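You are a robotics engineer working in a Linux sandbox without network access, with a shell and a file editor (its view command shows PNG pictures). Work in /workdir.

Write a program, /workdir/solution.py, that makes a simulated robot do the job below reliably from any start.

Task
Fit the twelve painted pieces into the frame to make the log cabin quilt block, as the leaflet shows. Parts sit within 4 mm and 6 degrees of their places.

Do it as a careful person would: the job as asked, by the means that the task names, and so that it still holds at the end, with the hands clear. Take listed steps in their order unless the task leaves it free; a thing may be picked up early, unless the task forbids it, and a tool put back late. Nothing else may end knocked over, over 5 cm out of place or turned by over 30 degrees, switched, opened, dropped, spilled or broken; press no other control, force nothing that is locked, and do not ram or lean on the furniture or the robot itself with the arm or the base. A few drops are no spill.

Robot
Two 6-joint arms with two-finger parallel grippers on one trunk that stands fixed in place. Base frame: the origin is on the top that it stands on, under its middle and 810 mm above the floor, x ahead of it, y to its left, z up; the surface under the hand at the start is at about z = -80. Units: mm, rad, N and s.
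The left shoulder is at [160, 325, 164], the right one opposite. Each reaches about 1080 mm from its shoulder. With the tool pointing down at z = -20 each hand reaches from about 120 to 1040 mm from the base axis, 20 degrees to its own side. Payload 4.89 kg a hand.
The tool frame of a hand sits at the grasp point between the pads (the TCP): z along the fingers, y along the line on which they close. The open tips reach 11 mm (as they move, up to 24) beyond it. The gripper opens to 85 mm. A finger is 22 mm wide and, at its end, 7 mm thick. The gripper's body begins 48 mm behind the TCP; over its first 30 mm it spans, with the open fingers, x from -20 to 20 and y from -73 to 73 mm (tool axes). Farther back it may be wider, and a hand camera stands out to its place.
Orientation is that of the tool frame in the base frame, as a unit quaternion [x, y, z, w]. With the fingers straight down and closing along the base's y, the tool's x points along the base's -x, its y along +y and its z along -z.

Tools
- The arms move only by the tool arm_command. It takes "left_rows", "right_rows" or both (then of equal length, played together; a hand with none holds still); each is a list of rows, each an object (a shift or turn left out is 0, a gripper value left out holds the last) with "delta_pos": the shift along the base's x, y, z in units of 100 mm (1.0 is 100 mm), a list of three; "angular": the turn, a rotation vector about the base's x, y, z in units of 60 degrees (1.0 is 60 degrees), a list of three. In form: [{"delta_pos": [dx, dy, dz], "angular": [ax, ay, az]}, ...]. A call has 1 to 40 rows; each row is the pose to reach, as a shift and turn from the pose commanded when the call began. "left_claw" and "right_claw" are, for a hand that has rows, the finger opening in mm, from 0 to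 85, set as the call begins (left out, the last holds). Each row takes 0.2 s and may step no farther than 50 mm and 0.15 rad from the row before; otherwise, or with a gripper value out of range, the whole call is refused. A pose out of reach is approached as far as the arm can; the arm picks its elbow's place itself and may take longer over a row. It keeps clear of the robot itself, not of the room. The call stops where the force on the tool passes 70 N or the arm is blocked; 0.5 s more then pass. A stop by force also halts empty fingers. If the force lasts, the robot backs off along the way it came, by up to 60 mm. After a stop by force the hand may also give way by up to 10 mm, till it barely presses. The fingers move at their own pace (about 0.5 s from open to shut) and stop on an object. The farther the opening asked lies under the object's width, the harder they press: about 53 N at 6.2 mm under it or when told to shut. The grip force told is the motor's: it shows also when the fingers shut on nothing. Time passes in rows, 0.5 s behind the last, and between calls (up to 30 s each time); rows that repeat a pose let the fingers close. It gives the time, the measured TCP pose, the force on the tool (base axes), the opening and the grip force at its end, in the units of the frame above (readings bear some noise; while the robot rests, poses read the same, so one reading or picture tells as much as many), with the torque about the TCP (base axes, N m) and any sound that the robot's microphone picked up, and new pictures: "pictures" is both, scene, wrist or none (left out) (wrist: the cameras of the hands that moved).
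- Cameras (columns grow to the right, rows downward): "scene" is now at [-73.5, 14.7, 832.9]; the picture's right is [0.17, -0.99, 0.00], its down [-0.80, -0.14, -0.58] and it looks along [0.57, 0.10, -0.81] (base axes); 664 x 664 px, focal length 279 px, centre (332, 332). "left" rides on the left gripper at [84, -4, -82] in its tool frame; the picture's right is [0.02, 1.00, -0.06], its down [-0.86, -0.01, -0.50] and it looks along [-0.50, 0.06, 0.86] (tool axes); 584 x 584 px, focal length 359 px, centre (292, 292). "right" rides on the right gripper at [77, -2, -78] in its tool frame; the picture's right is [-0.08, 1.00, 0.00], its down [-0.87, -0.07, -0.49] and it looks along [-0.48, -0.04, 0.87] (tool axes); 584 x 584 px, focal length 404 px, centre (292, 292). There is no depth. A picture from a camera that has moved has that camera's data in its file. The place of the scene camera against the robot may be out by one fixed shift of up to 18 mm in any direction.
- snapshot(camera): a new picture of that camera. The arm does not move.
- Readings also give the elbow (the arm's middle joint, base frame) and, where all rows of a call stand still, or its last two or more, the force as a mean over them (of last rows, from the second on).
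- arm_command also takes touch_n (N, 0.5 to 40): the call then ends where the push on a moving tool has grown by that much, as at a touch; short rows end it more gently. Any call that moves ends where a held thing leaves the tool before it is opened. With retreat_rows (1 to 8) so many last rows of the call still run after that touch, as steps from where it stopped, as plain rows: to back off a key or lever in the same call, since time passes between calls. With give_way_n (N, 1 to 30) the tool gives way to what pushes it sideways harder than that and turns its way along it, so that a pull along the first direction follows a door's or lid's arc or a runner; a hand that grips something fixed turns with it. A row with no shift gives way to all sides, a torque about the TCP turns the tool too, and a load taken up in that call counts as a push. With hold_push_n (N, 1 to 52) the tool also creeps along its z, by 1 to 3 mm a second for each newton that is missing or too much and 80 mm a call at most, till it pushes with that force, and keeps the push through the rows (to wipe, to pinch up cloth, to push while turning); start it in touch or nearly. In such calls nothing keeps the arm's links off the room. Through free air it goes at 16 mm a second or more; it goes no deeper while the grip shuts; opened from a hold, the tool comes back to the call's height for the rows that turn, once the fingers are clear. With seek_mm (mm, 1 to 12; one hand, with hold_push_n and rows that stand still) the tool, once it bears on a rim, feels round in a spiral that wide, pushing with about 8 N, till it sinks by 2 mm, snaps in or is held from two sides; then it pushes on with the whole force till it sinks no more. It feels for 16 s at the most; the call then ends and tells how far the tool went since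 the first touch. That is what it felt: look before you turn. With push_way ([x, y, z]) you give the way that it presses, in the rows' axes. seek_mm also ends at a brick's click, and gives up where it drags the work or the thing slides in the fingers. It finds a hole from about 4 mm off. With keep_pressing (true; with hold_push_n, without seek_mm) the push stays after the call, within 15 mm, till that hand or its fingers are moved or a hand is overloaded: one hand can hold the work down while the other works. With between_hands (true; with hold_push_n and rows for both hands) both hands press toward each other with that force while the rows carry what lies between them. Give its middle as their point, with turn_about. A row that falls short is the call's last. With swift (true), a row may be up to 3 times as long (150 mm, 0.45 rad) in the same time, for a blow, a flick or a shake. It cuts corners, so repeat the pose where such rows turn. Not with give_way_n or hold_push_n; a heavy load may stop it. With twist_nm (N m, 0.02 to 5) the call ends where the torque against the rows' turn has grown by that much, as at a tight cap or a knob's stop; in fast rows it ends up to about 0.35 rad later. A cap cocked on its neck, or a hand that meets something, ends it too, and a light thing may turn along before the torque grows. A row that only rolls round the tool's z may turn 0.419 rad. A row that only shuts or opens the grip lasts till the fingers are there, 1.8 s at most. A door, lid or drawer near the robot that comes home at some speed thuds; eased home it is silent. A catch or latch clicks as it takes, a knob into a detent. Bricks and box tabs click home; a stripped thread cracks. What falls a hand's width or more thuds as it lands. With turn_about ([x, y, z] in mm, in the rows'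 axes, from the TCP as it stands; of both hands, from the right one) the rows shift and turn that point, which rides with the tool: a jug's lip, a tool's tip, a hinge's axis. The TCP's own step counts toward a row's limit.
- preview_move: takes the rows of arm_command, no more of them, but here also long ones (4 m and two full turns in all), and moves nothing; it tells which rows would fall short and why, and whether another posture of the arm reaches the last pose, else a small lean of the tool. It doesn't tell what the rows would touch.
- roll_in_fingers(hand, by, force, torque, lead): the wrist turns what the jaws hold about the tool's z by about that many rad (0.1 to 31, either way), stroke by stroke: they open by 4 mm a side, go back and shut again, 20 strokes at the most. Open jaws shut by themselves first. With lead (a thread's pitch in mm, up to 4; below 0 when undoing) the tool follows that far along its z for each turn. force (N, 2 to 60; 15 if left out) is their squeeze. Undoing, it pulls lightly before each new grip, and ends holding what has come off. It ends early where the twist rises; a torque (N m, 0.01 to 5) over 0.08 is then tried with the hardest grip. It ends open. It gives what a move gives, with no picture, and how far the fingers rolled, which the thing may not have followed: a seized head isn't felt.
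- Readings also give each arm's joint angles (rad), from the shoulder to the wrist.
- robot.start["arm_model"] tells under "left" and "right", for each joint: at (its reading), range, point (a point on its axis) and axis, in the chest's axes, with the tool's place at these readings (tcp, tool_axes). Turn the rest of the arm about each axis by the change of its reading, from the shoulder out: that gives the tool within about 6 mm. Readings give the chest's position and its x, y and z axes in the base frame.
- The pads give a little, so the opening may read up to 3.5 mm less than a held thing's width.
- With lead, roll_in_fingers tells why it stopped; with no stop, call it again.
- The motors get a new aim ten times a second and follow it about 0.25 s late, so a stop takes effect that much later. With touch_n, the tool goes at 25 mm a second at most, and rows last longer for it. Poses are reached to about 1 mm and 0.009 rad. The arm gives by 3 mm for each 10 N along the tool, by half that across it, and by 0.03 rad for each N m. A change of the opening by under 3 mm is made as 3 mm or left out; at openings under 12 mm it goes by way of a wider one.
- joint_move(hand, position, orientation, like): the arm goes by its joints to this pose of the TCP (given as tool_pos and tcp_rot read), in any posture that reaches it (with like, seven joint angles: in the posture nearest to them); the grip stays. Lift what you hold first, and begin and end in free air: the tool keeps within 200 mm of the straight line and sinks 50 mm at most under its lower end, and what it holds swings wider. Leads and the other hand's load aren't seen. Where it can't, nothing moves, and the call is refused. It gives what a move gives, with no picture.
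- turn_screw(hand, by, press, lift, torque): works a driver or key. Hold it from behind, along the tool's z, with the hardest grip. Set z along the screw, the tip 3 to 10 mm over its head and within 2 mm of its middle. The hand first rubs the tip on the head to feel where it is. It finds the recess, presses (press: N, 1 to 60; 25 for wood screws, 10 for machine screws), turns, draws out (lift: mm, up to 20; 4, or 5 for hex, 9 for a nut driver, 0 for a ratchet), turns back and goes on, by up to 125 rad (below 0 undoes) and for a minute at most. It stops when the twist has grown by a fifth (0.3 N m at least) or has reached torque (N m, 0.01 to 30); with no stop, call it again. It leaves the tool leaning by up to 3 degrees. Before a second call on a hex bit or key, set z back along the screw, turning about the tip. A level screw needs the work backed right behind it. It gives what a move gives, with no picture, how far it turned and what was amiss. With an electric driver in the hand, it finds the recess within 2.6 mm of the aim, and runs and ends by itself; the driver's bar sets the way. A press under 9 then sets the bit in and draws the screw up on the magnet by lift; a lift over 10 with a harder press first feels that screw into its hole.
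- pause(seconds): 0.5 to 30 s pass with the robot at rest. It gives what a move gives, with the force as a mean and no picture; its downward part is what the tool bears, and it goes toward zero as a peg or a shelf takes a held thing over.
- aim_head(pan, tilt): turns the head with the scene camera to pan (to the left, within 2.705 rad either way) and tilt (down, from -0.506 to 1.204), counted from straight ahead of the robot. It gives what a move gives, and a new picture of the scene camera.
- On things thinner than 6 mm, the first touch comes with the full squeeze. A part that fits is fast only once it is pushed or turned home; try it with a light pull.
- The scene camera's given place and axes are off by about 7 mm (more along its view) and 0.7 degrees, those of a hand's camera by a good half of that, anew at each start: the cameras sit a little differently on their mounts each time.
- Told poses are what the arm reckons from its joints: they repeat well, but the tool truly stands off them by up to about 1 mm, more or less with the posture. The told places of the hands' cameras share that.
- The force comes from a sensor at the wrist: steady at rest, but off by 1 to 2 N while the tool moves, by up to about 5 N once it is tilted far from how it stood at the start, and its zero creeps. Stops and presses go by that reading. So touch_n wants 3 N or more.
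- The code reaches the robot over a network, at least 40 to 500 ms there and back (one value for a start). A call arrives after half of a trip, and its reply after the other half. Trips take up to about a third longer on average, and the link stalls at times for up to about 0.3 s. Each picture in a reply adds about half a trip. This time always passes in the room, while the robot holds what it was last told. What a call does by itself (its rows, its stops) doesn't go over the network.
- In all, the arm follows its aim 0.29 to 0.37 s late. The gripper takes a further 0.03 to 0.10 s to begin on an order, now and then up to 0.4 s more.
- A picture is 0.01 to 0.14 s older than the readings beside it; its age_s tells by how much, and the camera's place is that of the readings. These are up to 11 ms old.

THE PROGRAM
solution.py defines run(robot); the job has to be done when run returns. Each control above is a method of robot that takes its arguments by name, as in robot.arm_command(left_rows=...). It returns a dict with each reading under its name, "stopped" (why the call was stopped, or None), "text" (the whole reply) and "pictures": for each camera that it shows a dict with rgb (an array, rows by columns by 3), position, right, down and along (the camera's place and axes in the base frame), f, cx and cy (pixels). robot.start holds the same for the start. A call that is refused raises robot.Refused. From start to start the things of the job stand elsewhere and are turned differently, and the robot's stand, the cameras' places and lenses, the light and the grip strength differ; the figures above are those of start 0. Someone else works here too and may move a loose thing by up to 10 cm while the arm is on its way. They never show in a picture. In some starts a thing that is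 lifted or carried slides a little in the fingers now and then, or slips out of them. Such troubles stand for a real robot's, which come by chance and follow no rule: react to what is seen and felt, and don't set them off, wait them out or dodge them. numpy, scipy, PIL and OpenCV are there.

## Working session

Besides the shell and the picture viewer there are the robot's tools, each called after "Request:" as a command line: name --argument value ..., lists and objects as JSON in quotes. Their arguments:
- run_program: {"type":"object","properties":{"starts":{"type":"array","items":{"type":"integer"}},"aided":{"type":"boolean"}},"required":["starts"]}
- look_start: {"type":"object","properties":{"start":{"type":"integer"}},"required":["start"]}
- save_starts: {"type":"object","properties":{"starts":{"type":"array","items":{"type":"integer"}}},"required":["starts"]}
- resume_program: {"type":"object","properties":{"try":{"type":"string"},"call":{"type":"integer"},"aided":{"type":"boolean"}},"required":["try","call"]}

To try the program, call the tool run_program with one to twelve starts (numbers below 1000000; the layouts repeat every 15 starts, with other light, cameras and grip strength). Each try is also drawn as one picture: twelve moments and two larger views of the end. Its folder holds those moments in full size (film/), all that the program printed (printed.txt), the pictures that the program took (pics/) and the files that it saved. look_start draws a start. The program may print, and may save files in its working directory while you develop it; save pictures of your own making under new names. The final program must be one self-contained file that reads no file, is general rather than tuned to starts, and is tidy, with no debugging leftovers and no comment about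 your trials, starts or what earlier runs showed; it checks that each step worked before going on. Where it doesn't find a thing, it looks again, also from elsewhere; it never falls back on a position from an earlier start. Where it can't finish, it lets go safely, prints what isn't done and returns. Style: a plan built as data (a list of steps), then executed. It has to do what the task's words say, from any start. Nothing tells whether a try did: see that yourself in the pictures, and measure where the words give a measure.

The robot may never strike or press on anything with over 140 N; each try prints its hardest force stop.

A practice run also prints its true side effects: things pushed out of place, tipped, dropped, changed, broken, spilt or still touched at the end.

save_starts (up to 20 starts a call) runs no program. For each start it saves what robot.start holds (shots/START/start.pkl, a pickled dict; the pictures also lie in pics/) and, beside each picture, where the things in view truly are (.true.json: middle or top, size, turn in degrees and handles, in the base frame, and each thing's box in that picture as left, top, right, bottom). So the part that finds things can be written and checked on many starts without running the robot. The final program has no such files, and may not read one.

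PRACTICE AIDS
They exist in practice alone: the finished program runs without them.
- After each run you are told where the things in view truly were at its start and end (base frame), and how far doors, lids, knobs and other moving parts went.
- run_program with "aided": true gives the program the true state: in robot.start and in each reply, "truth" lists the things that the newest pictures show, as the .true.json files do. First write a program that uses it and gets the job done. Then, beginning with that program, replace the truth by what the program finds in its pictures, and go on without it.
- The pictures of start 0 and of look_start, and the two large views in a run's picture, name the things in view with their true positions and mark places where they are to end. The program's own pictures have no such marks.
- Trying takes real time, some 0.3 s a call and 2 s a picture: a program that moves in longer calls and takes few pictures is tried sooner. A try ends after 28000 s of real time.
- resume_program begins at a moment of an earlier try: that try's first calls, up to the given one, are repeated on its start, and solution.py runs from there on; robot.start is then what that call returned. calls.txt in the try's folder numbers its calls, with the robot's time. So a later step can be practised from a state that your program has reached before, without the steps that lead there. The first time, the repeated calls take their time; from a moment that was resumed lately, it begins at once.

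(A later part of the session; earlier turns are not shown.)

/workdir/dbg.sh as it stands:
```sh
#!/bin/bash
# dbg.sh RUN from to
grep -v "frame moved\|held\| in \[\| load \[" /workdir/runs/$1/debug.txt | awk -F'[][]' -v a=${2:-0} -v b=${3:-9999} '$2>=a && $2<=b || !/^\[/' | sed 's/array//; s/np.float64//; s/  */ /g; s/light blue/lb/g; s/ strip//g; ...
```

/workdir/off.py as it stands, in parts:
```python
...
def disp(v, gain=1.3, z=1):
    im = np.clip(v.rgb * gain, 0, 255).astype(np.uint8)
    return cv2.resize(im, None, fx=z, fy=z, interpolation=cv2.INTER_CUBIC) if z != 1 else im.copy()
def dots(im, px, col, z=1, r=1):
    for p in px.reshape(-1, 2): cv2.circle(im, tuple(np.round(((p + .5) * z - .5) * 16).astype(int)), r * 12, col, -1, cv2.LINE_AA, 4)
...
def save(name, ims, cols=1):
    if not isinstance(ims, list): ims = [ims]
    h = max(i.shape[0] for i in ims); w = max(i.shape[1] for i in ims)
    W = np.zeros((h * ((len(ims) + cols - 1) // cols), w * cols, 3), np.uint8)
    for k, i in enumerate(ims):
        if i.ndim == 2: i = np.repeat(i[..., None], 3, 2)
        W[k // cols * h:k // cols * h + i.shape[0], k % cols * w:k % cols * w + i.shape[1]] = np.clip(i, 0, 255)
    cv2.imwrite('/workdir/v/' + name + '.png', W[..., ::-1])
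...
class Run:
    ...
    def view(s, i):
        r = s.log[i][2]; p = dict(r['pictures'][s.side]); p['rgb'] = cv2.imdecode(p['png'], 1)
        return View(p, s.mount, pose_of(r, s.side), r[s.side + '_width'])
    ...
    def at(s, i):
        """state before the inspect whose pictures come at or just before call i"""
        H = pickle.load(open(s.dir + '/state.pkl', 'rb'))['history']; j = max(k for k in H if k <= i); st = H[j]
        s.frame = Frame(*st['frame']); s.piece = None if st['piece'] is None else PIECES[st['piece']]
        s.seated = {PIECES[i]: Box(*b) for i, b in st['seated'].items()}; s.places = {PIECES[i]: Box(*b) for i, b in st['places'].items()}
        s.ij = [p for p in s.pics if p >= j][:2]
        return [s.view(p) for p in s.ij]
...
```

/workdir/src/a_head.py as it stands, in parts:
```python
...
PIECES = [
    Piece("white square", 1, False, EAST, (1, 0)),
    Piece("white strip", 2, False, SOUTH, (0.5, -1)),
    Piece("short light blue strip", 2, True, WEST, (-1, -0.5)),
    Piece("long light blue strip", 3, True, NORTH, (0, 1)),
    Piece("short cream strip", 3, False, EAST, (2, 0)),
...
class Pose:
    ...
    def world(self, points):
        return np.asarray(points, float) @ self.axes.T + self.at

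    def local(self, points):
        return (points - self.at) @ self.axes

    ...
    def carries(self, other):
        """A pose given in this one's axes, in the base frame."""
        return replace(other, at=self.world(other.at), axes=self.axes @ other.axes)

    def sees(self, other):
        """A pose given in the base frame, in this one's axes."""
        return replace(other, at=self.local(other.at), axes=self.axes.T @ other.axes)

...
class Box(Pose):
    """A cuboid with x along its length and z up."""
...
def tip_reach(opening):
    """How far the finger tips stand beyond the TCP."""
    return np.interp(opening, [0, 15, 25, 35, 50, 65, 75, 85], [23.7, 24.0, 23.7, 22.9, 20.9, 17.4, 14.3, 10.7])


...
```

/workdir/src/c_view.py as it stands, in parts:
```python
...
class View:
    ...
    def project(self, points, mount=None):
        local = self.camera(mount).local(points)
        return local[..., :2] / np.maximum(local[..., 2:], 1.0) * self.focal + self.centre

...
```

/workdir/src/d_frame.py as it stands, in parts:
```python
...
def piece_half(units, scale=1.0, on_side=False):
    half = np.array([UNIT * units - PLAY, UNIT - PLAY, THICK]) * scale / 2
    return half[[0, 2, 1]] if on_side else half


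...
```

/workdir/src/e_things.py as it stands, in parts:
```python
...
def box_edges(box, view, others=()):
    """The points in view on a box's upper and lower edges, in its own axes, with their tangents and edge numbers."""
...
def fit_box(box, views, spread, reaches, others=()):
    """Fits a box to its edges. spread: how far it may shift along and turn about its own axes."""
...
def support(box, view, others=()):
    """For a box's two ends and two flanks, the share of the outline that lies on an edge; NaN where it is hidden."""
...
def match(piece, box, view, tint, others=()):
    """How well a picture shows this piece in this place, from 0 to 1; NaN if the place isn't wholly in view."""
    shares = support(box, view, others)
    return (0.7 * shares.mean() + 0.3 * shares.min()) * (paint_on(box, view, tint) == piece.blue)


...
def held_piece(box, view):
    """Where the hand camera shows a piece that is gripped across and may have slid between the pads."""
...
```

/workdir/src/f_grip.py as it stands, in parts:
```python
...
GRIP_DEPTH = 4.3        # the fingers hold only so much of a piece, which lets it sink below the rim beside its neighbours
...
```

Request:
run_program --starts '[30,31,35,36,37,39,41,42,44]' --aided true

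```text
start 30: the program ran to its end; ended at 684 s after 235 calls; force stops 0; side effects: none; picture: runs/019_start30/film.png
truly, at the start (base frame, mm): painted square middle [850.0, 310.0, -72.0], turned -171.0 degrees; painted strip middle [566.0, 354.0, -72.0], turned 147.0 degrees; painted strip middle [968.0, 408.0, -72.0], turned -87.0 degrees; painted strip middle [413.0, 277.0, -72.0], turned -167.0 degrees; painted strip middle [996.0, 737.0, -72.0], turned 41.0 degrees; painted strip middle [1027.0, 660.0, -72.0], turned 76.0 degrees; painted strip middle [492.0, 439.0, -72.0], turned -130.0 degrees; painted strip middle [961.0, 498.0, -72.0], turned -138.0 degrees; painted strip middle [850.0, 667.0, -72.0], turned -42.0 degrees; painted strip middle [590.0, 542.0, -72.0], turned -139.0 degrees; painted strip middle [679.0, 187.0, -72.0], turned 75.0 degrees; painted strip middle [912.0, 554.0, -72.0], turned -153.0 degrees; block frame middle [745.0, 429.0, -64.0], turned -139.0 degrees
truly, at the end (base frame, mm): painted square middle [721.0, 424.0, -59.0], turned -139.0 degrees; painted strip middle [715.0, 448.0, -59.0], turned -139.0 degrees; painted strip middle [747.0, 461.0, -59.0], turned -49.0 degrees; painted strip middle [751.0, 422.0, -59.0], turned -139.0 degrees; painted strip middle [703.0, 410.0, -59.0], turned -49.0 degrees; painted strip middle [700.0, 465.0, -59.0], turned 40.0 degrees; painted strip middle [763.0, 476.0, -59.0], turned -49.0 degrees; painted strip middle [765.0, 405.0, -59.0], turned -139.0 degrees; painted strip middle [686.0, 395.0, -59.0], turned -49.0 degrees; painted strip middle [684.0, 482.0, -59.0], turned -139.0 degrees; painted strip middle [780.0, 491.0, -59.0], turned 131.0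 degrees; painted strip middle [781.0, 389.0, -59.0], turned -139.0 degrees; block frame middle [745.0, 429.0, -64.0], turned -139.0 degrees; block leaflet middle [921.0, 146.0, 52.0], turned -130.0 degrees
[188] Fitting the short navy strip: it slipped out of the fingers.
[234] The block is complete.

start 31: the program ran to its end; ended at 726 s after 247 calls; force stops 0; side effects: none; picture: runs/019_start31/film.png
truly, at the start (base frame, mm): painted square middle [502.0, 267.0, -70.0], turned -83.0 degrees; painted strip middle [692.0, 238.0, -70.0], turned 120.0 degrees; painted strip middle [1071.0, 527.0, -70.0], turned 45.0 degrees; painted strip middle [603.0, 183.0, -70.0], turned -120.0 degrees; painted strip middle [865.0, 582.0, -70.0], turned 92.0 degrees; painted strip middle [608.0, 553.0, -70.0], turned 63.0 degrees; painted strip middle [514.0, 450.0, -70.0], turned -13.0 degrees; painted strip middle [1003.0, 556.0, -70.0], turned -156.0 degrees; painted strip middle [833.0, 755.0, -70.0], turned 37.0 degrees; painted strip middle [533.0, 372.0, -70.0], turned -139.0 degrees; painted strip middle [607.0, 311.0, -70.0], turned -140.0 degrees; painted strip middle [967.0, 666.0, -70.0], turned 77.0 degrees; block frame middle [758.0, 465.0, -61.0], turned -139.0 degrees
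truly, at the end (base frame, mm): painted square middle [731.0, 460.0, -57.0], turned -49.0 degrees; painted strip middle [725.0, 485.0, -57.0], turned -139.0 degrees; painted strip middle [758.0, 499.0, -57.0], turned 131.0 degrees; painted strip middle [763.0, 457.0, -57.0], turned -139.0 degrees; painted strip middle [713.0, 444.0, -57.0], turned 131.0 degrees; painted strip middle [708.0, 502.0, -57.0], turned 41.0 degrees; painted strip middle [775.0, 515.0, -57.0], turned -49.0 degrees; painted strip middle [779.0, 440.0, -57.0], turned -139.0 degrees; painted strip middle [695.0, 429.0, -57.0], turned -49.0 degrees; painted strip middle [692.0, 520.0, -57.0], turned -139.0 degrees; painted strip middle [793.0, 530.0, -57.0], turned -49.0 degrees; painted strip middle [795.0, 422.0, -57.0], turned 41.0 degrees; block frame middle [757.0, 465.0, -61.0], turned -139.0 degrees; block leaflet middle [991.0, 223.0, 61.0], turned -146.0 degrees
[126] Fitting the short blue strip: it slipped out of the fingers.
[184] Fitting the long grey strip: it isn't where it was.
[246] The block is complete.

start 35: the program ran to its end; ended at 637 s after 223 calls; force stops 0; side effects: none; picture: runs/019_start35/film.png
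truly, at the start (base frame, mm): painted square middle [618.0, -107.0, -66.0], turned 114.0 degrees; painted strip middle [598.0, -178.0, -66.0], turned -21.0 degrees; painted strip middle [707.0, -85.0, -66.0], turned -132.0 degrees; painted strip middle [420.0, -198.0, -66.0], turned 171.0 degrees; painted strip middle [964.0, -343.0, -66.0], turned 37.0 degrees; painted strip middle [848.0, -454.0, -66.0], turned 178.0 degrees; painted strip middle [491.0, -322.0, -66.0], turned -171.0 degrees; painted strip middle [967.0, -409.0, -66.0], turned 178.0 degrees; painted strip middle [1020.0, -218.0, -66.0], turned -140.0 degrees; painted strip middle [463.0, -124.0, -66.0], turned 18.0 degrees; painted strip middle [578.0, -260.0, -66.0], turned -172.0 degrees; painted strip middle [936.0, -176.0, -64.0], turned -83.0 degrees; block leaflet middle [674.0, -592.0, 50.0], turned 178.0 degrees; block frame middle [782.0, -276.0, -58.0], turned 175.0 degrees
truly, at the end (base frame, mm): painted square middle [757.0, -260.0, -53.0], turned 85.0 degrees; painted strip middle [772.0, -236.0, -53.0], turned -5.0 degrees; painted strip middle [808.0, -252.0, -53.0], turned -95.0 degrees; painted strip middle [779.0, -287.0, -53.0], turned 175.0 degrees; painted strip middle [732.0, -257.0, -53.0], turned 85.0 degrees; painted strip middle [773.0, -211.0, -53.0], turned 175.0 degrees; painted strip middle [833.0, -254.0, -53.0], turned -95.0 degrees; painted strip middle [777.0, -312.0, -53.0], turned 175.0 degrees; painted strip middle [706.0, -255.0, -53.0], turned 85.0 degrees; painted strip middle [775.0, -185.0, -53.0], turned -5.0 degrees; painted strip middle [858.0, -255.0, -53.0], turned -95.0 degrees; painted strip middle [775.0, -337.0, -53.0], turned 175.0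 degrees; block frame middle [781.0, -276.0, -58.0], turned 175.0 degrees; block leaflet middle [674.0, -592.0, 50.0], turned 178.0 degrees
[222] The block is complete.

start 36: the program ran to its end; ended at 733 s after 256 calls; force stops 0; side effects: none; picture: runs/019_start36/film.png
truly, at the start (base frame, mm): painted square middle [572.0, -230.0, -68.0], turned -85.0 degrees; painted strip middle [714.0, -98.0, -68.0], turned 168.0 degrees; painted strip middle [901.0, -297.0, -68.0], turned -151.0 degrees; painted strip middle [580.0, -378.0, -68.0], turned 62.0 degrees; painted strip middle [964.0, -424.0, -68.0], turned -135.0 degrees; painted strip middle [865.0, -91.0, -68.0], turned 164.0 degrees; painted strip middle [441.0, -201.0, -68.0], turned -1.0 degrees; painted strip middle [936.0, -357.0, -68.0], turned 173.0 degrees; painted strip middle [968.0, -165.0, -68.0], turned -168.0 degrees; painted strip middle [603.0, -80.0, -68.0], turned 6.0 degrees; painted strip middle [759.0, -431.0, -68.0], turned -165.0 degrees; painted strip middle [1086.0, -302.0, -68.0], turned -65.0 degrees; block leaflet middle [667.0, -608.0, 65.0], turned -179.0 degrees; block frame middle [740.0, -261.0, -60.0], turned 177.0 degrees
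truly, at the end (base frame, mm): painted square middle [718.0, -247.0, -56.0], turned -93.0 degrees; painted strip middle [730.0, -226.0, -56.0], turned 177.0 degrees; painted strip middle [762.0, -239.0, -56.0], turned -93.0 degrees; painted strip middle [738.0, -270.0, -56.0], turned -3.0 degrees; painted strip middle [695.0, -245.0, -56.0], turned -93.0 degrees; painted strip middle [731.0, -204.0, -56.0], turned 176.0 degrees; painted strip middle [784.0, -240.0, -56.0], turned -93.0 degrees; painted strip middle [737.0, -292.0, -56.0], turned 177.0 degrees; painted strip middle [673.0, -244.0, -56.0], turned -93.0 degrees; painted strip middle [732.0, -181.0, -56.0], turned -3.0 degrees; painted strip middle [806.0, -240.0, -56.0], turned -93.0 degrees; painted strip middle [736.0, -314.0, -56.0], turned -3.0 degrees; block frame middle [739.0, -260.0, -60.0], turned 177.0 degrees; block leaflet middle [667.0, -608.0, 65.0], turned -179.0 degrees
[176] Fitting the short navy strip: it slipped out of the fingers.
[223] Fitting the long navy strip: it slipped out of the fingers.
[255] The block is complete.

start 37: the program ran to its end; ended at 736 s after 245 calls; force stops 0; side effects: none; picture: runs/019_start37/film.png
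truly, at the start (base frame, mm): painted square middle [760.0, -115.0, -65.0], turned -48.0 degrees; painted strip middle [466.0, -273.0, -65.0], turned 146.0 degrees; painted strip middle [943.0, -326.0, -65.0], turned 33.0 degrees; painted strip middle [486.0, -400.0, -65.0], turned -55.0 degrees; painted strip middle [921.0, -223.0, -65.0], turned -90.0 degrees; painted strip middle [980.0, -574.0, -65.0], turned 21.0 degrees; painted strip middle [541.0, -119.0, -65.0], turned 19.0 degrees; painted strip middle [984.0, -392.0, -65.0], turned 179.0 degrees; painted strip middle [1013.0, -178.0, -65.0], turned -178.0 degrees; painted strip middle [595.0, -237.0, -65.0], turned 122.0 degrees; painted strip middle [553.0, -330.0, -65.0], turned -180.0 degrees; painted strip middle [1086.0, -313.0, -65.0], turned 154.0 degrees; block leaflet middle [681.0, -613.0, 49.0], turned 164.0 degrees; block frame middle [784.0, -296.0, -56.0], turned 178.0 degrees
truly, at the end (base frame, mm): painted square middle [760.0, -281.0, -52.0], turned -92.0 degrees; painted strip middle [773.0, -258.0, -52.0], turned 178.0 degrees; painted strip middle [809.0, -271.0, -52.0], turned 88.0 degrees; painted strip middle [783.0, -306.0, -52.0], turned -2.0 degrees; painted strip middle [735.0, -280.0, -52.0], turned -92.0 degrees; painted strip middle [773.0, -233.0, -52.0], turned -2.0 degrees; painted strip middle [833.0, -271.0, -52.0], turned 88.0 degrees; painted strip middle [782.0, -330.0, -52.0], turned 178.0 degrees; painted strip middle [711.0, -279.0, -52.0], turned -92.0 degrees; painted strip middle [774.0, -208.0, -52.0], turned 178.0 degrees; painted strip middle [857.0, -272.0, -52.0], turned -92.0 degrees; painted strip middle [781.0, -354.0, -52.0], turned 178.0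 degrees; block frame middle [784.0, -295.0, -56.0], turned 178.0 degrees; block leaflet middle [681.0, -613.0, 49.0], turned 164.0 degrees
[68] Fitting the long light blue strip: it slipped out of the fingers.
[244] The block is complete.

start 39: the program ran to its end; ended at 881 s after 263 calls; force stops 0; side effects: none; picture: runs/019_start39/film.png
truly, at the start (base frame, mm): painted square middle [793.0, -184.0, -59.0], turned -82.0 degrees; painted strip middle [557.0, -374.0, -61.0], turned 119.0 degrees; painted strip middle [696.0, -147.0, -61.0], turned 10.0 degrees; painted strip middle [567.0, -268.0, -61.0], turned 144.0 degrees; painted strip middle [911.0, -392.0, -61.0], turned 174.0 degrees; painted strip middle [731.0, -484.0, -61.0], turned 173.0 degrees; painted strip middle [559.0, -176.0, -61.0], turned -31.0 degrees; painted strip middle [995.0, -468.0, -61.0], turned -165.0 degrees; painted strip middle [1011.0, -238.0, -61.0], turned -59.0 degrees; painted strip middle [403.0, -252.0, -61.0], turned 85.0 degrees; painted strip middle [424.0, -434.0, -61.0], turned 89.0 degrees; painted strip middle [1034.0, -342.0, -61.0], turned -179.0 degrees; block leaflet middle [732.0, -641.0, 70.0], turned 174.0 degrees; block frame middle [739.0, -324.0, -53.0], turned 175.0 degrees
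truly, at the end (base frame, mm): painted square middle [716.0, -308.0, -48.0], turned -95.0 degrees; painted strip middle [730.0, -285.0, -48.0], turned 175.0 degrees; painted strip middle [765.0, -300.0, -48.0], turned 85.0 degrees; painted strip middle [737.0, -334.0, -48.0], turned 175.0 degrees; painted strip middle [691.0, -306.0, -48.0], turned -95.0 degrees; painted strip middle [731.0, -261.0, -48.0], turned 175.0 degrees; painted strip middle [788.0, -302.0, -48.0], turned -95.0 degrees; painted strip middle [735.0, -358.0, -48.0], turned 175.0 degrees; painted strip middle [666.0, -303.0, -48.0], turned -95.0 degrees; painted strip middle [733.0, -236.0, -48.0], turned -5.0 degrees; painted strip middle [813.0, -303.0, -48.0], turned 85.0 degrees; painted strip middle [733.0, -382.0, -48.0], turned 175.0 degrees; block frame middle [738.0, -323.0, -53.0], turned 175.0 degrees; block leaflet middle [732.0, -641.0, 70.0], turned 174.0 degrees
[136] Fitting the long blue strip: it slipped out of the fingers.
[230] Fitting the long navy strip: it slipped out of the fingers.
[262] The block is complete.

start 41: the program ran to its end; ended at 656 s after 236 calls; force stops 0; side effects: none; picture: runs/019_start41/film.png
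truly, at the start (base frame, mm): painted square middle [704.0, -420.0, -62.0], turned -168.0 degrees; painted strip middle [498.0, -300.0, -62.0], turned -37.0 degrees; painted strip middle [752.0, -90.0, -62.0], turned 126.0 degrees; painted strip middle [555.0, -302.0, -62.0], turned -91.0 degrees; painted strip middle [1114.0, -293.0, -62.0], turned 42.0 degrees; painted strip middle [1052.0, -108.0, -62.0], turned -135.0 degrees; painted strip middle [485.0, -83.0, -62.0], turned -174.0 degrees; painted strip middle [939.0, -423.0, -62.0], turned 156.0 degrees; painted strip middle [915.0, -75.0, -62.0], turned 165.0 degrees; painted strip middle [485.0, -173.0, -62.0], turned 173.0 degrees; painted strip middle [432.0, -409.0, -62.0], turned 150.0 degrees; painted strip middle [1020.0, -222.0, -62.0], turned 179.0 degrees; block frame middle [753.0, -251.0, -53.0], turned 178.0 degrees
truly, at the end (base frame, mm): painted square middle [728.0, -237.0, -48.0], turned 178.0 degrees; painted strip middle [741.0, -213.0, -48.0], turned -1.0 degrees; painted strip middle [777.0, -226.0, -48.0], turned 88.0 degrees; painted strip middle [751.0, -262.0, -48.0], turned 178.0 degrees; painted strip middle [703.0, -236.0, -48.0], turned 88.0 degrees; painted strip middle [741.0, -188.0, -48.0], turned 178.0 degrees; painted strip middle [801.0, -226.0, -48.0], turned 88.0 degrees; painted strip middle [750.0, -286.0, -48.0], turned 178.0 degrees; painted strip middle [678.0, -235.0, -48.0], turned 88.0 degrees; painted strip middle [742.0, -163.0, -48.0], turned 178.0 degrees; painted strip middle [825.0, -226.0, -48.0], turned 89.0 degrees; painted strip middle [750.0, -310.0, -48.0], turned 179.0 degrees; block frame middle [752.0, -251.0, -53.0], turned 179.0 degrees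; block leaflet middle [824.0, -579.0, 62.0], turned 176.0 degrees
[71] Fitting the long light blue strip: it isn't where it was.
[235] The block is complete.

start 42: the program ran to its end; ended at 1056 s after 321 calls; force stops 0; side effects: none; picture: runs/019_start42/film.png
truly, at the start (base frame, mm): painted square middle [589.0, -407.0, -63.0], turned -25.0 degrees; painted strip middle [516.0, -485.0, -63.0], turned 178.0 degrees; painted strip middle [862.0, -182.0, -63.0], turned -170.0 degrees; painted strip middle [618.0, -304.0, -61.0], turned 92.0 degrees; painted strip middle [787.0, -184.0, -63.0], turned 70.0 degrees; painted strip middle [1050.0, -478.0, -63.0], turned -80.0 degrees; painted strip middle [541.0, -204.0, -63.0], turned -172.0 degrees; painted strip middle [945.0, -497.0, -63.0], turned -153.0 degrees; painted strip middle [933.0, -265.0, -63.0], turned -110.0 degrees; painted strip middle [509.0, -271.0, -63.0], turned 174.0 degrees; painted strip middle [399.0, -382.0, -63.0], turned 125.0 degrees; painted strip middle [1073.0, -266.0, -63.0], turned 166.0 degrees; block leaflet middle [637.0, -650.0, 53.0], turned 177.0 degrees
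truly, at the end (base frame, mm): painted square middle [722.0, -342.0, -50.0], turned -4.0 degrees; painted strip middle [736.0, -318.0, -50.0], turned 176.0 degrees; painted strip middle [772.0, -333.0, -50.0], turned -94.0 degrees; painted strip middle [744.0, -367.0, -50.0], turned -4.0 degrees; painted strip middle [697.0, -339.0, -50.0], turned 86.0 degrees; painted strip middle [737.0, -293.0, -50.0], turned -5.0 degrees; painted strip middle [796.0, -334.0, -50.0], turned 86.0 degrees; painted strip middle [742.0, -392.0, -50.0], turned 176.0 degrees; painted strip middle [672.0, -337.0, -50.0], turned -94.0 degrees; painted strip middle [739.0, -268.0, -50.0], turned 176.0 degrees; painted strip middle [821.0, -336.0, -50.0], turned 86.0 degrees; painted strip middle [741.0, -416.0, -50.0], turned 176.0 degrees; block frame middle [746.0, -357.0, -54.0], turned 176.0 degrees; block leaflet middle [637.0, -650.0, 53.0], turned 177.0 degrees
[39] Fitting the white strip: it slipped out of the fingers.
[160] Fitting the long cream strip: it slipped out of the fingers.
[191] Fitting the long cream strip: it slipped out of the fingers.
[298] Fitting the long navy strip: it slipped out of the fingers.
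[320] The block is complete.

start 44: the program ran to its end; ended at 761 s after 271 calls; force stops 0; side effects: none; picture: runs/019_start44/film.png
truly, at the start (base frame, mm): painted square middle [482.0, 463.0, -70.0], turned 17.0 degrees; painted strip middle [694.0, 230.0, -70.0], turned -67.0 degrees; painted strip middle [802.0, 710.0, -70.0], turned -151.0 degrees; painted strip middle [567.0, 216.0, -70.0], turned -149.0 degrees; painted strip middle [967.0, 674.0, -70.0], turned 40.0 degrees; painted strip middle [889.0, 589.0, -70.0], turned -132.0 degrees; painted strip middle [559.0, 542.0, -70.0], turned -95.0 degrees; painted strip middle [1008.0, 553.0, -70.0], turned -126.0 degrees; painted strip middle [880.0, 685.0, -70.0], turned 46.0 degrees; painted strip middle [416.0, 332.0, -70.0], turned -143.0 degrees; painted strip middle [577.0, 384.0, -70.0], turned -44.0 degrees; painted strip middle [890.0, 406.0, -70.0], turned 52.0 degrees; block frame middle [750.0, 486.0, -62.0], turned -136.0 degrees
truly, at the end (base frame, mm): painted square middle [722.0, 479.0, -57.0], turned 44.0 degrees; painted strip middle [714.0, 505.0, -57.0], turned 44.0 degrees; painted strip middle [748.0, 521.0, -57.0], turned 134.0 degrees; painted strip middle [756.0, 478.0, -57.0], turned -136.0 degrees; painted strip middle [704.0, 463.0, -57.0], turned -46.0 degrees; painted strip middle [697.0, 522.0, -57.0], turned -137.0 degrees; painted strip middle [765.0, 538.0, -57.0], turned -46.0 degrees; painted strip middle [772.0, 461.0, -57.0], turned -136.0 degrees; painted strip middle [686.0, 446.0, -57.0], turned -46.0 degrees; painted strip middle [680.0, 540.0, -57.0], turned -136.0 degrees; painted strip middle [782.0, 554.0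, -57.0], turned -46.0 degrees; painted strip middle [788.0, 444.0, -57.0], turned 44.0 degrees; block frame middle [748.0, 486.0, -62.0], turned -136.0 degrees; block leaflet middle [1028.0, 287.0, 64.0], turned -132.0 degrees
[60] Fitting the short light blue strip: it slipped out of the fingers.
[86] Fitting the long light blue strip: it isn't where it was.
[134] Fitting the long cream strip: it slipped out of the fingers.
[205] Fitting the short grey strip: it slipped out of the fingers.
[270] The block is complete.
```

```bash
cd /workdir; grep RESULT runs/019*/debug.txt | cut -c6-200; for s in 30 31 35 36 37 39 41 42 44; do echo == $s pushes $(grep -c pushed runs/019_start$s/debug.txt); ./dbg.sh 019_start$s | grep -A1 "slipped\|inspect\|unseated\|dragged\|slid" | grep -v "^--" | cut -c1-110; done
```

```text
019_start30/debug.txt:[235] ** RESULT 12 mm [0.6 0.7 0.7 1.1 1.  0.4 1.  1.6 0.9 1.4 0.9 1.1] deg 0.8 tilts [0] cpu 100 t 683.1
019_start31/debug.txt:[247] ** RESULT 12 mm [0.8 1.  0.5 1.1 0.4 0.6 1.1 0.8 1.  0.9 0.8 0.3] deg 0.4 tilts [0, 180] cpu 100 t 725.8
019_start35/debug.txt:[223] ** RESULT 12 mm [0.3 0.1 0.8 1.4 0.9 1.3 1.  1.3 1.1 1.5 1.6 1.3] deg 0.1 tilts [0, 180] cpu 90 t 637.1
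019_start36/debug.txt:[256] ** RESULT 12 mm [1.  1.5 1.9 1.4 1.2 1.8 2.  1.2 1.1 1.4 1.8 1.1] deg 0.9 tilts [0, 180] cpu 117 t 732.9
019_start37/debug.txt:[245] ** RESULT 12 mm [0.6 0.8 0.5 1.  0.9 0.8 0.9 1.4 1.  0.8 1.2 1.9] deg 0.2 tilts [0] cpu 92 t 735.7
019_start39/debug.txt:[263] ** RESULT 12 mm [0.7 0.7 0.5 1.  0.5 1.  1.5 1.1 1.4 0.7 1.1 1.3] deg 0.4 tilts [0] cpu 91 t 879.8
019_start41/debug.txt:[236] ** RESULT 12 mm [0.5 0.6 0.7 1.1 0.7 0.8 1.1 1.5 1.2 0.6 1.8 1.1] deg 0.5 tilts [0] cpu 89 t 655.4
019_start42/debug.txt:[321] ** RESULT 12 mm [0.7 0.5 0.6 1.2 0.7 0.9 1.  1.2 1.1 0.7 0.6 1.3] deg 0.9 tilts [0, 180] cpu 149 t 1055.0
019_start44/debug.txt:[271] ** RESULT 12 mm [1.  0.8 1.3 1.3 1.2 1.2 1.4 1.5 1.7 1.  2.1 2.1] deg 1.0 tilts [0] cpu 118 t 760.9
== 30 pushes 2
[188] ** Fitting the short navy: it slipped out of the fingers.
[192] short navy [ 161.57 -276.72 -12.07] 0.973
[211] ** slid? 2.0 True
[215] end [ 2.78 -3.04 7.66] [0.2, -0.8, -0.3]
== 31 pushes 1
[25] ** slid? 1.75 True
[28] down [-0.19 -0.31 0.66] [0.2, 0.4, 1.3] tip -1.5
[112] ** slid? 1.795 True
[115] down [ 0.24 -0.03 5.29] [-0.5, 0.2, 0.3] tip 0.8
[126] ** Fitting the short blue: it slipped out of the fingers.
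[130] short blue [-13.32 16.49 0. ] 0.042 0.0 ['short blue']
[188] inspect long grey 1 [229.67 -65.55 4.91] 266
[190] long grey [-236.94 66.99 -12.76] 0.008
[195] ** slid? 1.915 True
[198] down [ 1.61 -2.98 2.12] [-1.8, 1.4, 0.1] tip 0.6
[209] ** slid? 2.0 True
[212] down [ 0.98 -1.46 2.79] [-0.4, 0.7, 0.0] tip 0.8
== 35 pushes 1
[185] ** slid? 2.0 True
[188] down [ 1.16 -2.73 3.22] [-1.5, 0.8, 0.1] tip 0.4
== 36 pushes 0
[124] ** slid? 1.993 True
[127] down [-0.5 -0.57 4.45] [-0.6, -0.4, 0.2] tip 0.3
[176] ** Fitting the short navy: it slipped out of the fingers.
[180] unseated short grey (([-2.54, -1.02, -0. ]), (0.004995654666916857))
[180] short navy [135.67 -20.65 -1.99] 1.125 16.4 ['short navy']
[223] ** Fitting the long navy: it slipped out of the fingers.
[227] long navy [-51.51 46.61 -0.96] 0.404 20.9 ['long navy']
== 37 pushes 0
[68] ** Fitting the long lb: it slipped out of the fingers.
[72] long lb [120.51 43.11 1.59] 0.432 24.2 ['long lb']
[125] ** slid? 2.0 True
[128] down [ 0.06 -0.22 4.76] [0.4, -0.1, 1.6] tip 0.3
[192] ** slid? 1.977 True
[195] down [ 0.59 -2.05 4.23] [0.7, 0.3, 0.8] tip 0.2
[231] ** slid? 2.0 True
[235] end [ 1.86 -1.45 8.18] [2.6, -0.6, 0.5]
== 39 pushes 0
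[78] ** slid? 2.0 True
[81] down [-0.22 -0.39 4.51] [-0.2, -1.3, 1.4] tip 0.2
[136] ** Fitting the long blue: it slipped out of the fingers.
[140] long blue [-265.66 87.16 -13.21] 0.344
[184] ** slid? 2.0 True
[187] down [ 1.14 -2.8 3. ] [0.8, 0.5, 0.7] tip 0.6
[209] inspect long navy 1 [-296.47 6.28 5.07] 277
[213] inspect long navy 1 [-296.53 6.54 5.08] 277
[215] long navy [-296.17 -66.52 -13.21] 0.092
[230] ** Fitting the long navy: it slipped out of the fingers.
[234] long navy [-17.92 -0.57 7.64] 0.042 2.2 ['long navy']
[249] ** slid? 2.0 True
[253] end [ 1.66 -2.14 7.97] [3.3, -2.3, -1.3]
== 41 pushes 1
[80] ** slid? 2.0 True
[83] down [ 0.12 -0.53 4.28] [-1.0, -0.3, 0.7] tip 0.1
[142] ** slid? 1.968 True
[145] down [ 0.03 -0.38 4.84] [0.2, 0.9, 0.5] tip 0.1
[184] ** slid? 1.984 True
[187] down [ 0.37 -2.56 6.57] [0.8, 3.4, -1.5] tip 4.6
== 42 pushes 4
[39] ** Fitting the white: it slipped out of the fingers.
[43] inspect white 1 [ 19.31 -25.65 46.54] 222
[45] inspect white 0 [ -18.78 -137. 32.6 ] 222
[47] unseated white square None
[47] inspect white 1 [ 19.16 -25.86 0. ] 360
[49] inspect white 0 [ -8.67 -122.48 58.03] 222
[51] inspect white 0 [ -0.13 -110.21 0. ] 360
[53] inspect white 1 [ -0.19 119.79 0. ] 360
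[55] white [-43.22 -27.91 9.28] 0.437 25.0 ['white', 'white square']
[160] ** Fitting the long cream: it slipped out of the fingers.
[164] unseated short lb (([-2.58, 1.11, 0. ]), (0.0761192811174414))
[164] long cream [ 74.08 -13.57 2.83] 1.227 0.0 ['long cream']
[191] ** Fitting the long cream: it slipped out of the fingers.
[195] long cream [-6.2 13.9 0. ] 0.13 0.0 ['long cream']
[221] unseated short cream (([-2.51, 0.54, -0. ]), (0.01513084877647374))
[221] short blue [-0.26 -0.5 0. ] 0.009
[260] ** slid? 2.0 True
[263] down [ 1.78 -2.54 2.35] [0.8, 1.6, 0.7] tip 0.5
[298] ** Fitting the long navy: it slipped out of the fingers.
[302] long navy [-180.44 -37.38 -13.4 ] 1.152
== 44 pushes 2
[60] ** Fitting the short lb: it slipped out of the fingers.
[64] short lb [-73.96 130.5 -13.07] 0.107
[134] ** Fitting the long cream: it slipped out of the fingers.
[138] long cream [104.65 -22.04 6.76] 0.183 0.8 ['long cream']
[191] ** slid? 2.0 True
[194] down [-0.49 0.14 3.99] [-0.3, -1.7, 1.5] tip -0.3
[205] ** Fitting the short grey: it slipped out of the fingers.
[209] unseated short lb None
[209] unseated short blue None
[209] short grey [ 11.76 -101.84 18.1 ] 0.552 0.0 ['short grey']
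[214] ** slid? 1.941 True
[217] down [-0.23 -2.95 4.62] [-3.2, -2.5, 1.5] tip -0.3
[228] ** slid? 2.0 True
[231] down [ 1.38 -1.21 4.69] [-0.8, -0.6, 1.3] tip 0.0
[242] ** slid? 1.795 True
[245] down [ 0.45 -2.65 3.74] [-0.8, -0.5, 1.2] tip -0.4
```

```bash
cd /workdir && cat t22.py; python3 t22.py 019 | cut -c1-170 | head -60; grep -A3 "slid" runs/019_start{31,41}/debug.txt | grep "load\|slid" | cut -c1-120
```

```text
from off import *
for d in sorted(sum((glob.glob(f'runs/{a}*') for a in sys.argv[1:]),[])):
    try: R=Run(d[5:])
    except Exception as e: continue
    hold=[];n=0;T=0
    for i,(nm,k,r) in enumerate(R.log[:-1]):
        h=r[R.side+'_finger_force']>8 and r[R.side+'_width']>10
        if h:
            p=R.pose(i); t=min((t for t in r['truth'] if t['name'].startswith('painted')),key=lambda t:np.linalg.norm(p.world([0,0,22])-t['centre']))
            hold.append((i,r['time_s'],p.local(np.array(t['centre'])),t['tilt'],r[R.side+'_width']))
        elif hold:
            L=np.array([x[2] for x in hold]); n+=1; T+=hold[-1][1]-hold[0][1]
            dropped=R.side+'_claw' not in k
            if np.ptp(L,axis=0).max()>1.7 or dropped: print('  ',d[5:],hold[0][0],'DROP' if dropped else '',round(r['time_s']-hold[0][1],1),[(tuple(x[2].round(0)[[0,2]].tolist()),x[3]) for x in hold])
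            hold=[]
    print(d,n,'lifts',round(T),'s')
   019_start30 187 DROP 1.3 [((0.0, 31.0), 5)]
runs/019_start30 15 lifts 165 s
   019_start31 24  15.3 [((0.0, 29.0), 0), ((0.0, 31.0), 1), ((0.0, 31.0), 3), ((-0.0, 31.0), 3), ((-0.0, 30.0), 3)]
   019_start31 63  13.6 [((-0.0, 28.0), 0), ((-1.0, 29.0), 1), ((-0.0, 29.0), 0), ((0.0, 30.0), 0), ((0.0, 30.0), 0)]
   019_start31 125 DROP 4.6 [((1.0, 28.0), 0)]
runs/019_start31 16 lifts 177 s
runs/019_start35 14 lifts 170 s
   019_start36 175 DROP 2.6 [((1.0, 29.0), 0)]
   019_start36 222 DROP 3.2 [((-0.0, 29.0), 0)]
runs/019_start36 18 lifts 166 s
   019_start37 67 DROP 4.2 [((-1.0, 29.0), 0)]
runs/019_start37 17 lifts 189 s
   019_start39 135 DROP 2.1 [((-24.0, 28.0), 0)]
   019_start39 229 DROP 4.1 [((-8.0, 28.0), 0)]
runs/019_start39 18 lifts 205 s
runs/019_start41 15 lifts 177 s
   019_start42 38 DROP 4.7 [((1.0, 29.0), 0)]
   019_start42 159 DROP 3.9 [((-0.0, 29.0), 0)]
   019_start42 190 DROP 4.1 [((-0.0, 28.0), 0)]
   019_start42 297 DROP 2.6 [((-8.0, 29.0), 0)]
runs/019_start42 21 lifts 205 s
   019_start44 59 DROP 2.5 [((1.0, 29.0), 0)]
   019_start44 118  14.0 [((1.0, 29.0), 0), ((-0.0, 30.0), 0), ((-0.0, 29.0), 0), ((-0.0, 29.0), 0), ((-1.0, 29.0), 0)]
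   019_start44 133 DROP 3.2 [((1.0, 30.0), 0)]
   019_start44 204 DROP 3.8 [((1.0, 29.0), 0)]
runs/019_start44 18 lifts 168 s
runs/019_start31/debug.txt:[25] ** slid? 1.75 True
runs/019_start31/debug.txt-[25] load [ 0.48 -0.   30.4 ] [-0.02 68.46  0.47]
runs/019_start31/debug.txt:[112] ** slid? 1.795 True
runs/019_start31/debug.txt-[112] load [ 3.7   0.03 28.33] [  0.05 -66.67  -1.33]
runs/019_start31/debug.txt:[195] ** slid? 1.915 True
runs/019_start31/debug.txt-[195] load [ 0.27 -0.49 31.06] [  0.18 -49.6   -6.6 ]
runs/019_start31/debug.txt:[209] ** slid? 2.0 True
runs/019_start31/debug.txt-[209] load [-0.02  0.21 30.61] [  0.23 -56.16  -6.84]
runs/019_start41/debug.txt:[80] ** slid? 2.0 True
runs/019_start41/debug.txt-[80] load [-0.2   0.01 28.72] [  0.01 -12.26   0.42]
runs/019_start41/debug.txt:[142] ** slid? 1.968 True
runs/019_start41/debug.txt-[142] load [-0.09  0.12 28.16] [-0.01 -7.33 -0.36]
runs/019_start41/debug.txt:[184] ** slid? 1.984 True
runs/019_start41/debug.txt-[184] load [ 1.15 -0.27 31.03] [ -0.03 -46.93   0.39]
```

```bash
cd /workdir && cat > t37.py <<'E'
from off import *
import multiprocessing as mp
cv2.setNumThreads(1)
def cases(d):
    R=Run(d); out=[]; L=open(R.dir+'/debug.txt').read().split('\n'); name=None
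    for l in L:
        m=re.match(r'\[(\d+)\] ([a-z ]+ (strip|square)) \[',l)
        if m: name=m.group(2)
        m=re.match(r'\[(\d+)\] load \[(.*?)\]',l)
        if m:
            i=int(m.group(1)); p=[q for q in PIECES if q.name==name][0]; est=np.array(m.group(2).split(),float)
            pose=R.pose(i); r=R.log[i][2]; k=R.frame.scale
            t=min((t for t in r['truth'] if t['name'].startswith('painted')),key=lambda t:np.linalg.norm(pose.world(est)-t['centre']))
            half=piece_half(p.units,k)
            nominal=np.array([round(est[0]/8)*8,0,tip_reach(2*half[1])+half[2]-GRIP_DEPTH*k])
            out.append((d,i,pose.carries(Box(nominal,np.diag([1.,-1,-1]),half)),R.view(i),pose,pose.local(np.array(t['centre'])),min(t['tilt'],180-t['tilt']),p))
    return out
def one(d):
    rows=[]
    for d,i,box,v,pose,true,tilt,p in cases(d):
        row=[d,i,p.units,true,tilt]
        for sp in ([1,1,.1,.001,.001,.01],[1,1,.5,.001,.002,.01],[2,1,1,.001,.002,.01]):
            b=fit_box(box,[v],sp,[8,5,3,2]); l=pose.sees(b)
            row.append(np.r_[l.at[[0,2]]-true[[0,2]],l.axes[2,0]*1e3,np.nan_to_num(support(b,v)[:2],nan=.7).sum()])
        b=held_piece(box,v); l=pose.sees(b)
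        row.append(np.r_[l.at[[0,2]]-true[[0,2]],l.axes[2,0]*1e3,np.nan_to_num(support(b,v)[:2],nan=.7).sum()])
        rows.append(row)
    return rows
if __name__=='__main__':
    with mp.Pool(2) as P: rows=sum(P.map(one,[os.path.basename(d) for d in sorted(glob.glob('runs/01[79]*'))],1),[])
    A=np.array([r[5:] for r in rows]); print(len(A))
    for k in range(A.shape[1]): print(A[:,k].mean(0),A[:,k].std(0),np.abs(A[:,k]).max(0),(A[:,k,3]<1.4).sum())
    for r in rows:
        if r[7][3]<1.4 or abs(r[7][0])>1.5 or abs(r[-1][2])>15: print(r[0][2:3]+r[0][9:],r[1],r[2],r[3][[0,2]].round(1),r[4],*[x.round(1) for x in r[5:]])
E
time python3 t37.py
```

```text
199
[-0.04 -0.24  0.02  1.76] [0.51 0.65 0.04 0.32] [2.07 2.23 0.13 2.  ] 28
[-0.02 -0.3   0.07  1.84] [0.54 0.65 0.16 0.27] [2.12 2.14 0.47 2.  ] 14
[ 0.06 -0.41  0.03  1.91] [0.59 0.69 0.11 0.18] [2.2  2.1  0.36 2.  ] 5
[-0.   -0.13  2.5   1.88] [ 0.65  0.83 14.1   0.14] [ 3.85  3.34 68.26  2.  ] 0
716 259 6 [ 0.7 28.6] 0 [-0.4 -0.2 -0.   0.7] [-0.4 -0.2 -0.   0.7] [-0.4 -0.4  0.   0.7] [ 0.5  1.9 66.   1.9]
717 290 6 [-1.5 29.4] 0 [ 0.8 -0.7 -0.1  1.9] [ 2.  -1.   0.4  1.9] [ 2.  -1.2  0.1  1.9] [ 0.8 -0.7 -0.1  1.9]
719 241 6 [ 0.6 27.3] 0 [-0.5  1.1  0.   1. ] [-0.4  0.8  0.4  1.5] [-0.4  0.5  0.1  1.9] [ 0.5  3.3 55.7  2. ]
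726 277 6 [ 0.4 27.6] 0 [-0.3  0.9  0.   1. ] [-0.3  0.8  0.2  1.3] [-0.2  0.3  0.1  1.8] [ 0.6  3.3 56.9  2. ]
729 25 1 [-0.6 29.1] 0 [ 0.4 -0.6 -0.   1. ] [ 0.4 -0.6 -0.1  1. ] [ 0.3 -0.5 -0.1  1.1] [-1.2  1.5 -5.7  1.7]
729 210 4 [-0.4 29. ] 0 [ 0.2 -0.5 -0.   1.3] [ 0.2 -0.6 -0.1  1.3] [-0.4 -0.2 -0.2  1.7] [ 3.8 -0.6 66.2  1.8]
729 325 7 [-8.2 29.7] 0 [ 1.  -1.3  0.   1. ] [ 1.  -1.5  0.4  1.6] [ 1.  -1.8  0.2  1.9] [ 0.7  0.1 23.4  2. ]
930 25 1 [ 0.9 29.2] 0 [-0.7 -1.  -0.   1.4] [-0.7 -0.9 -0.   1.4] [-0.8 -0.7 -0.1  1.5] [ -0.5  -1.  -68.1   1.8]
930 211 7 [ 1.  28.8] 0 [-0.1 -0.6  0.   1.1] [-0.1 -0.9  0.2  1.7] [-0.1 -1.3  0.1  2. ] [ 0.2  1.8 48.6  2. ]
931 25 1 [ 0.3 30.6] 1 [ 0.4 -2.2  0.   0.8] [ 0.3 -2.1  0.   0.8] [ 0.8 -2.1 -0.   1. ] [  0.2  -0.1 -68.3   1.8]
931 112 4 [-0.1 28.4] 0 [ 0.4 -0.  -0.   1.3] [ 0.4 -0.  -0.   1.3] [ 0.5 -0.1 -0.   1.3] [ 3.8 -0.1 66.1  1.8]
931 195 6 [-1.2 28.2] 0 [1.3 0.2 0.  2. ] [ 2.1 -0.   0.3  1.5] [ 2.2 -0.4  0.2  1.8] [1.3 0.2 0.  2. ]
931 209 6 [-0.4 27.9] 0 [1.1 0.5 0.  0.8] [1.1 0.5 0.  0.8] [ 1.1  0.7 -0.   0.8] [ 0.4  2.7 56.   2. ]
935 171 6 [ 0.2 28.9] 1 [ 0.9 -0.2  0.   0.9] [ 0.8 -0.4  0.2  0.8] [ 0.9 -1.2  0.1  1.9] [ 0.4  2.2 47.5  2. ]
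936 198 6 [ 1.6 29.6] 0 [-2.1 -1.5  0.   1.8] [-2.  -1.6  0.1  1.8] [-2.  -1.6  0.   1.8] [-2.1 -1.5  0.   1.8]
939 184 6 [ 0.5 27.9] 0 [-0.1  0.6 -0.   0.2] [-0.1  0.5  0.   0.3] [ 0.7 -0.6  0.3  1.9] [ 0.1  2.8 52.5  2. ]
941 184 6 [ 0.2 28.5] 0 [ 0.1  0.  -0.1  1.4] [ 0.   0.1 -0.1  1.4] [ 1.5 -0.6  0.2  1.9] [ 1.4 -0.1  8.1  2. ]
real	0m14.509s
user	0m24.484s
sys	0m2.267s
```

```bash
cd /workdir && cat > t38.py <<'E'
from t37 import *
ims=[]
for d,js in (('017_start16',[259]),('019_start31',[25,112,209]),('017_start29',[25]),('019_start30',[25])):
    for d,i,box,v,pose,true,tilt,p in cases(d):
        if i in js:
            b=fit_box(box,[v],[1,1,.1,.001,.001,.01],[8,5,3,2]); im=disp(v); pts,_,_=box_edges(b,v); dots(im,v.project(b.world(pts)),(255,0,0),1,2); ims.append(im[:,92:492]); print(d,i,support(b,v))
save('a',ims,3)
E
python3 t38.py
```

```text
017_start16 259 [0.   0.66 1.   0.57]
019_start31 25 [0.29 0.53  nan  nan]
019_start31 112 [1.   0.28 1.   0.75]
019_start31 209 [0.   0.8  0.98 0.79]
017_start29 25 [0.46 0.56  nan  nan]
019_start30 25 [0.81 0.55  nan  nan]
```

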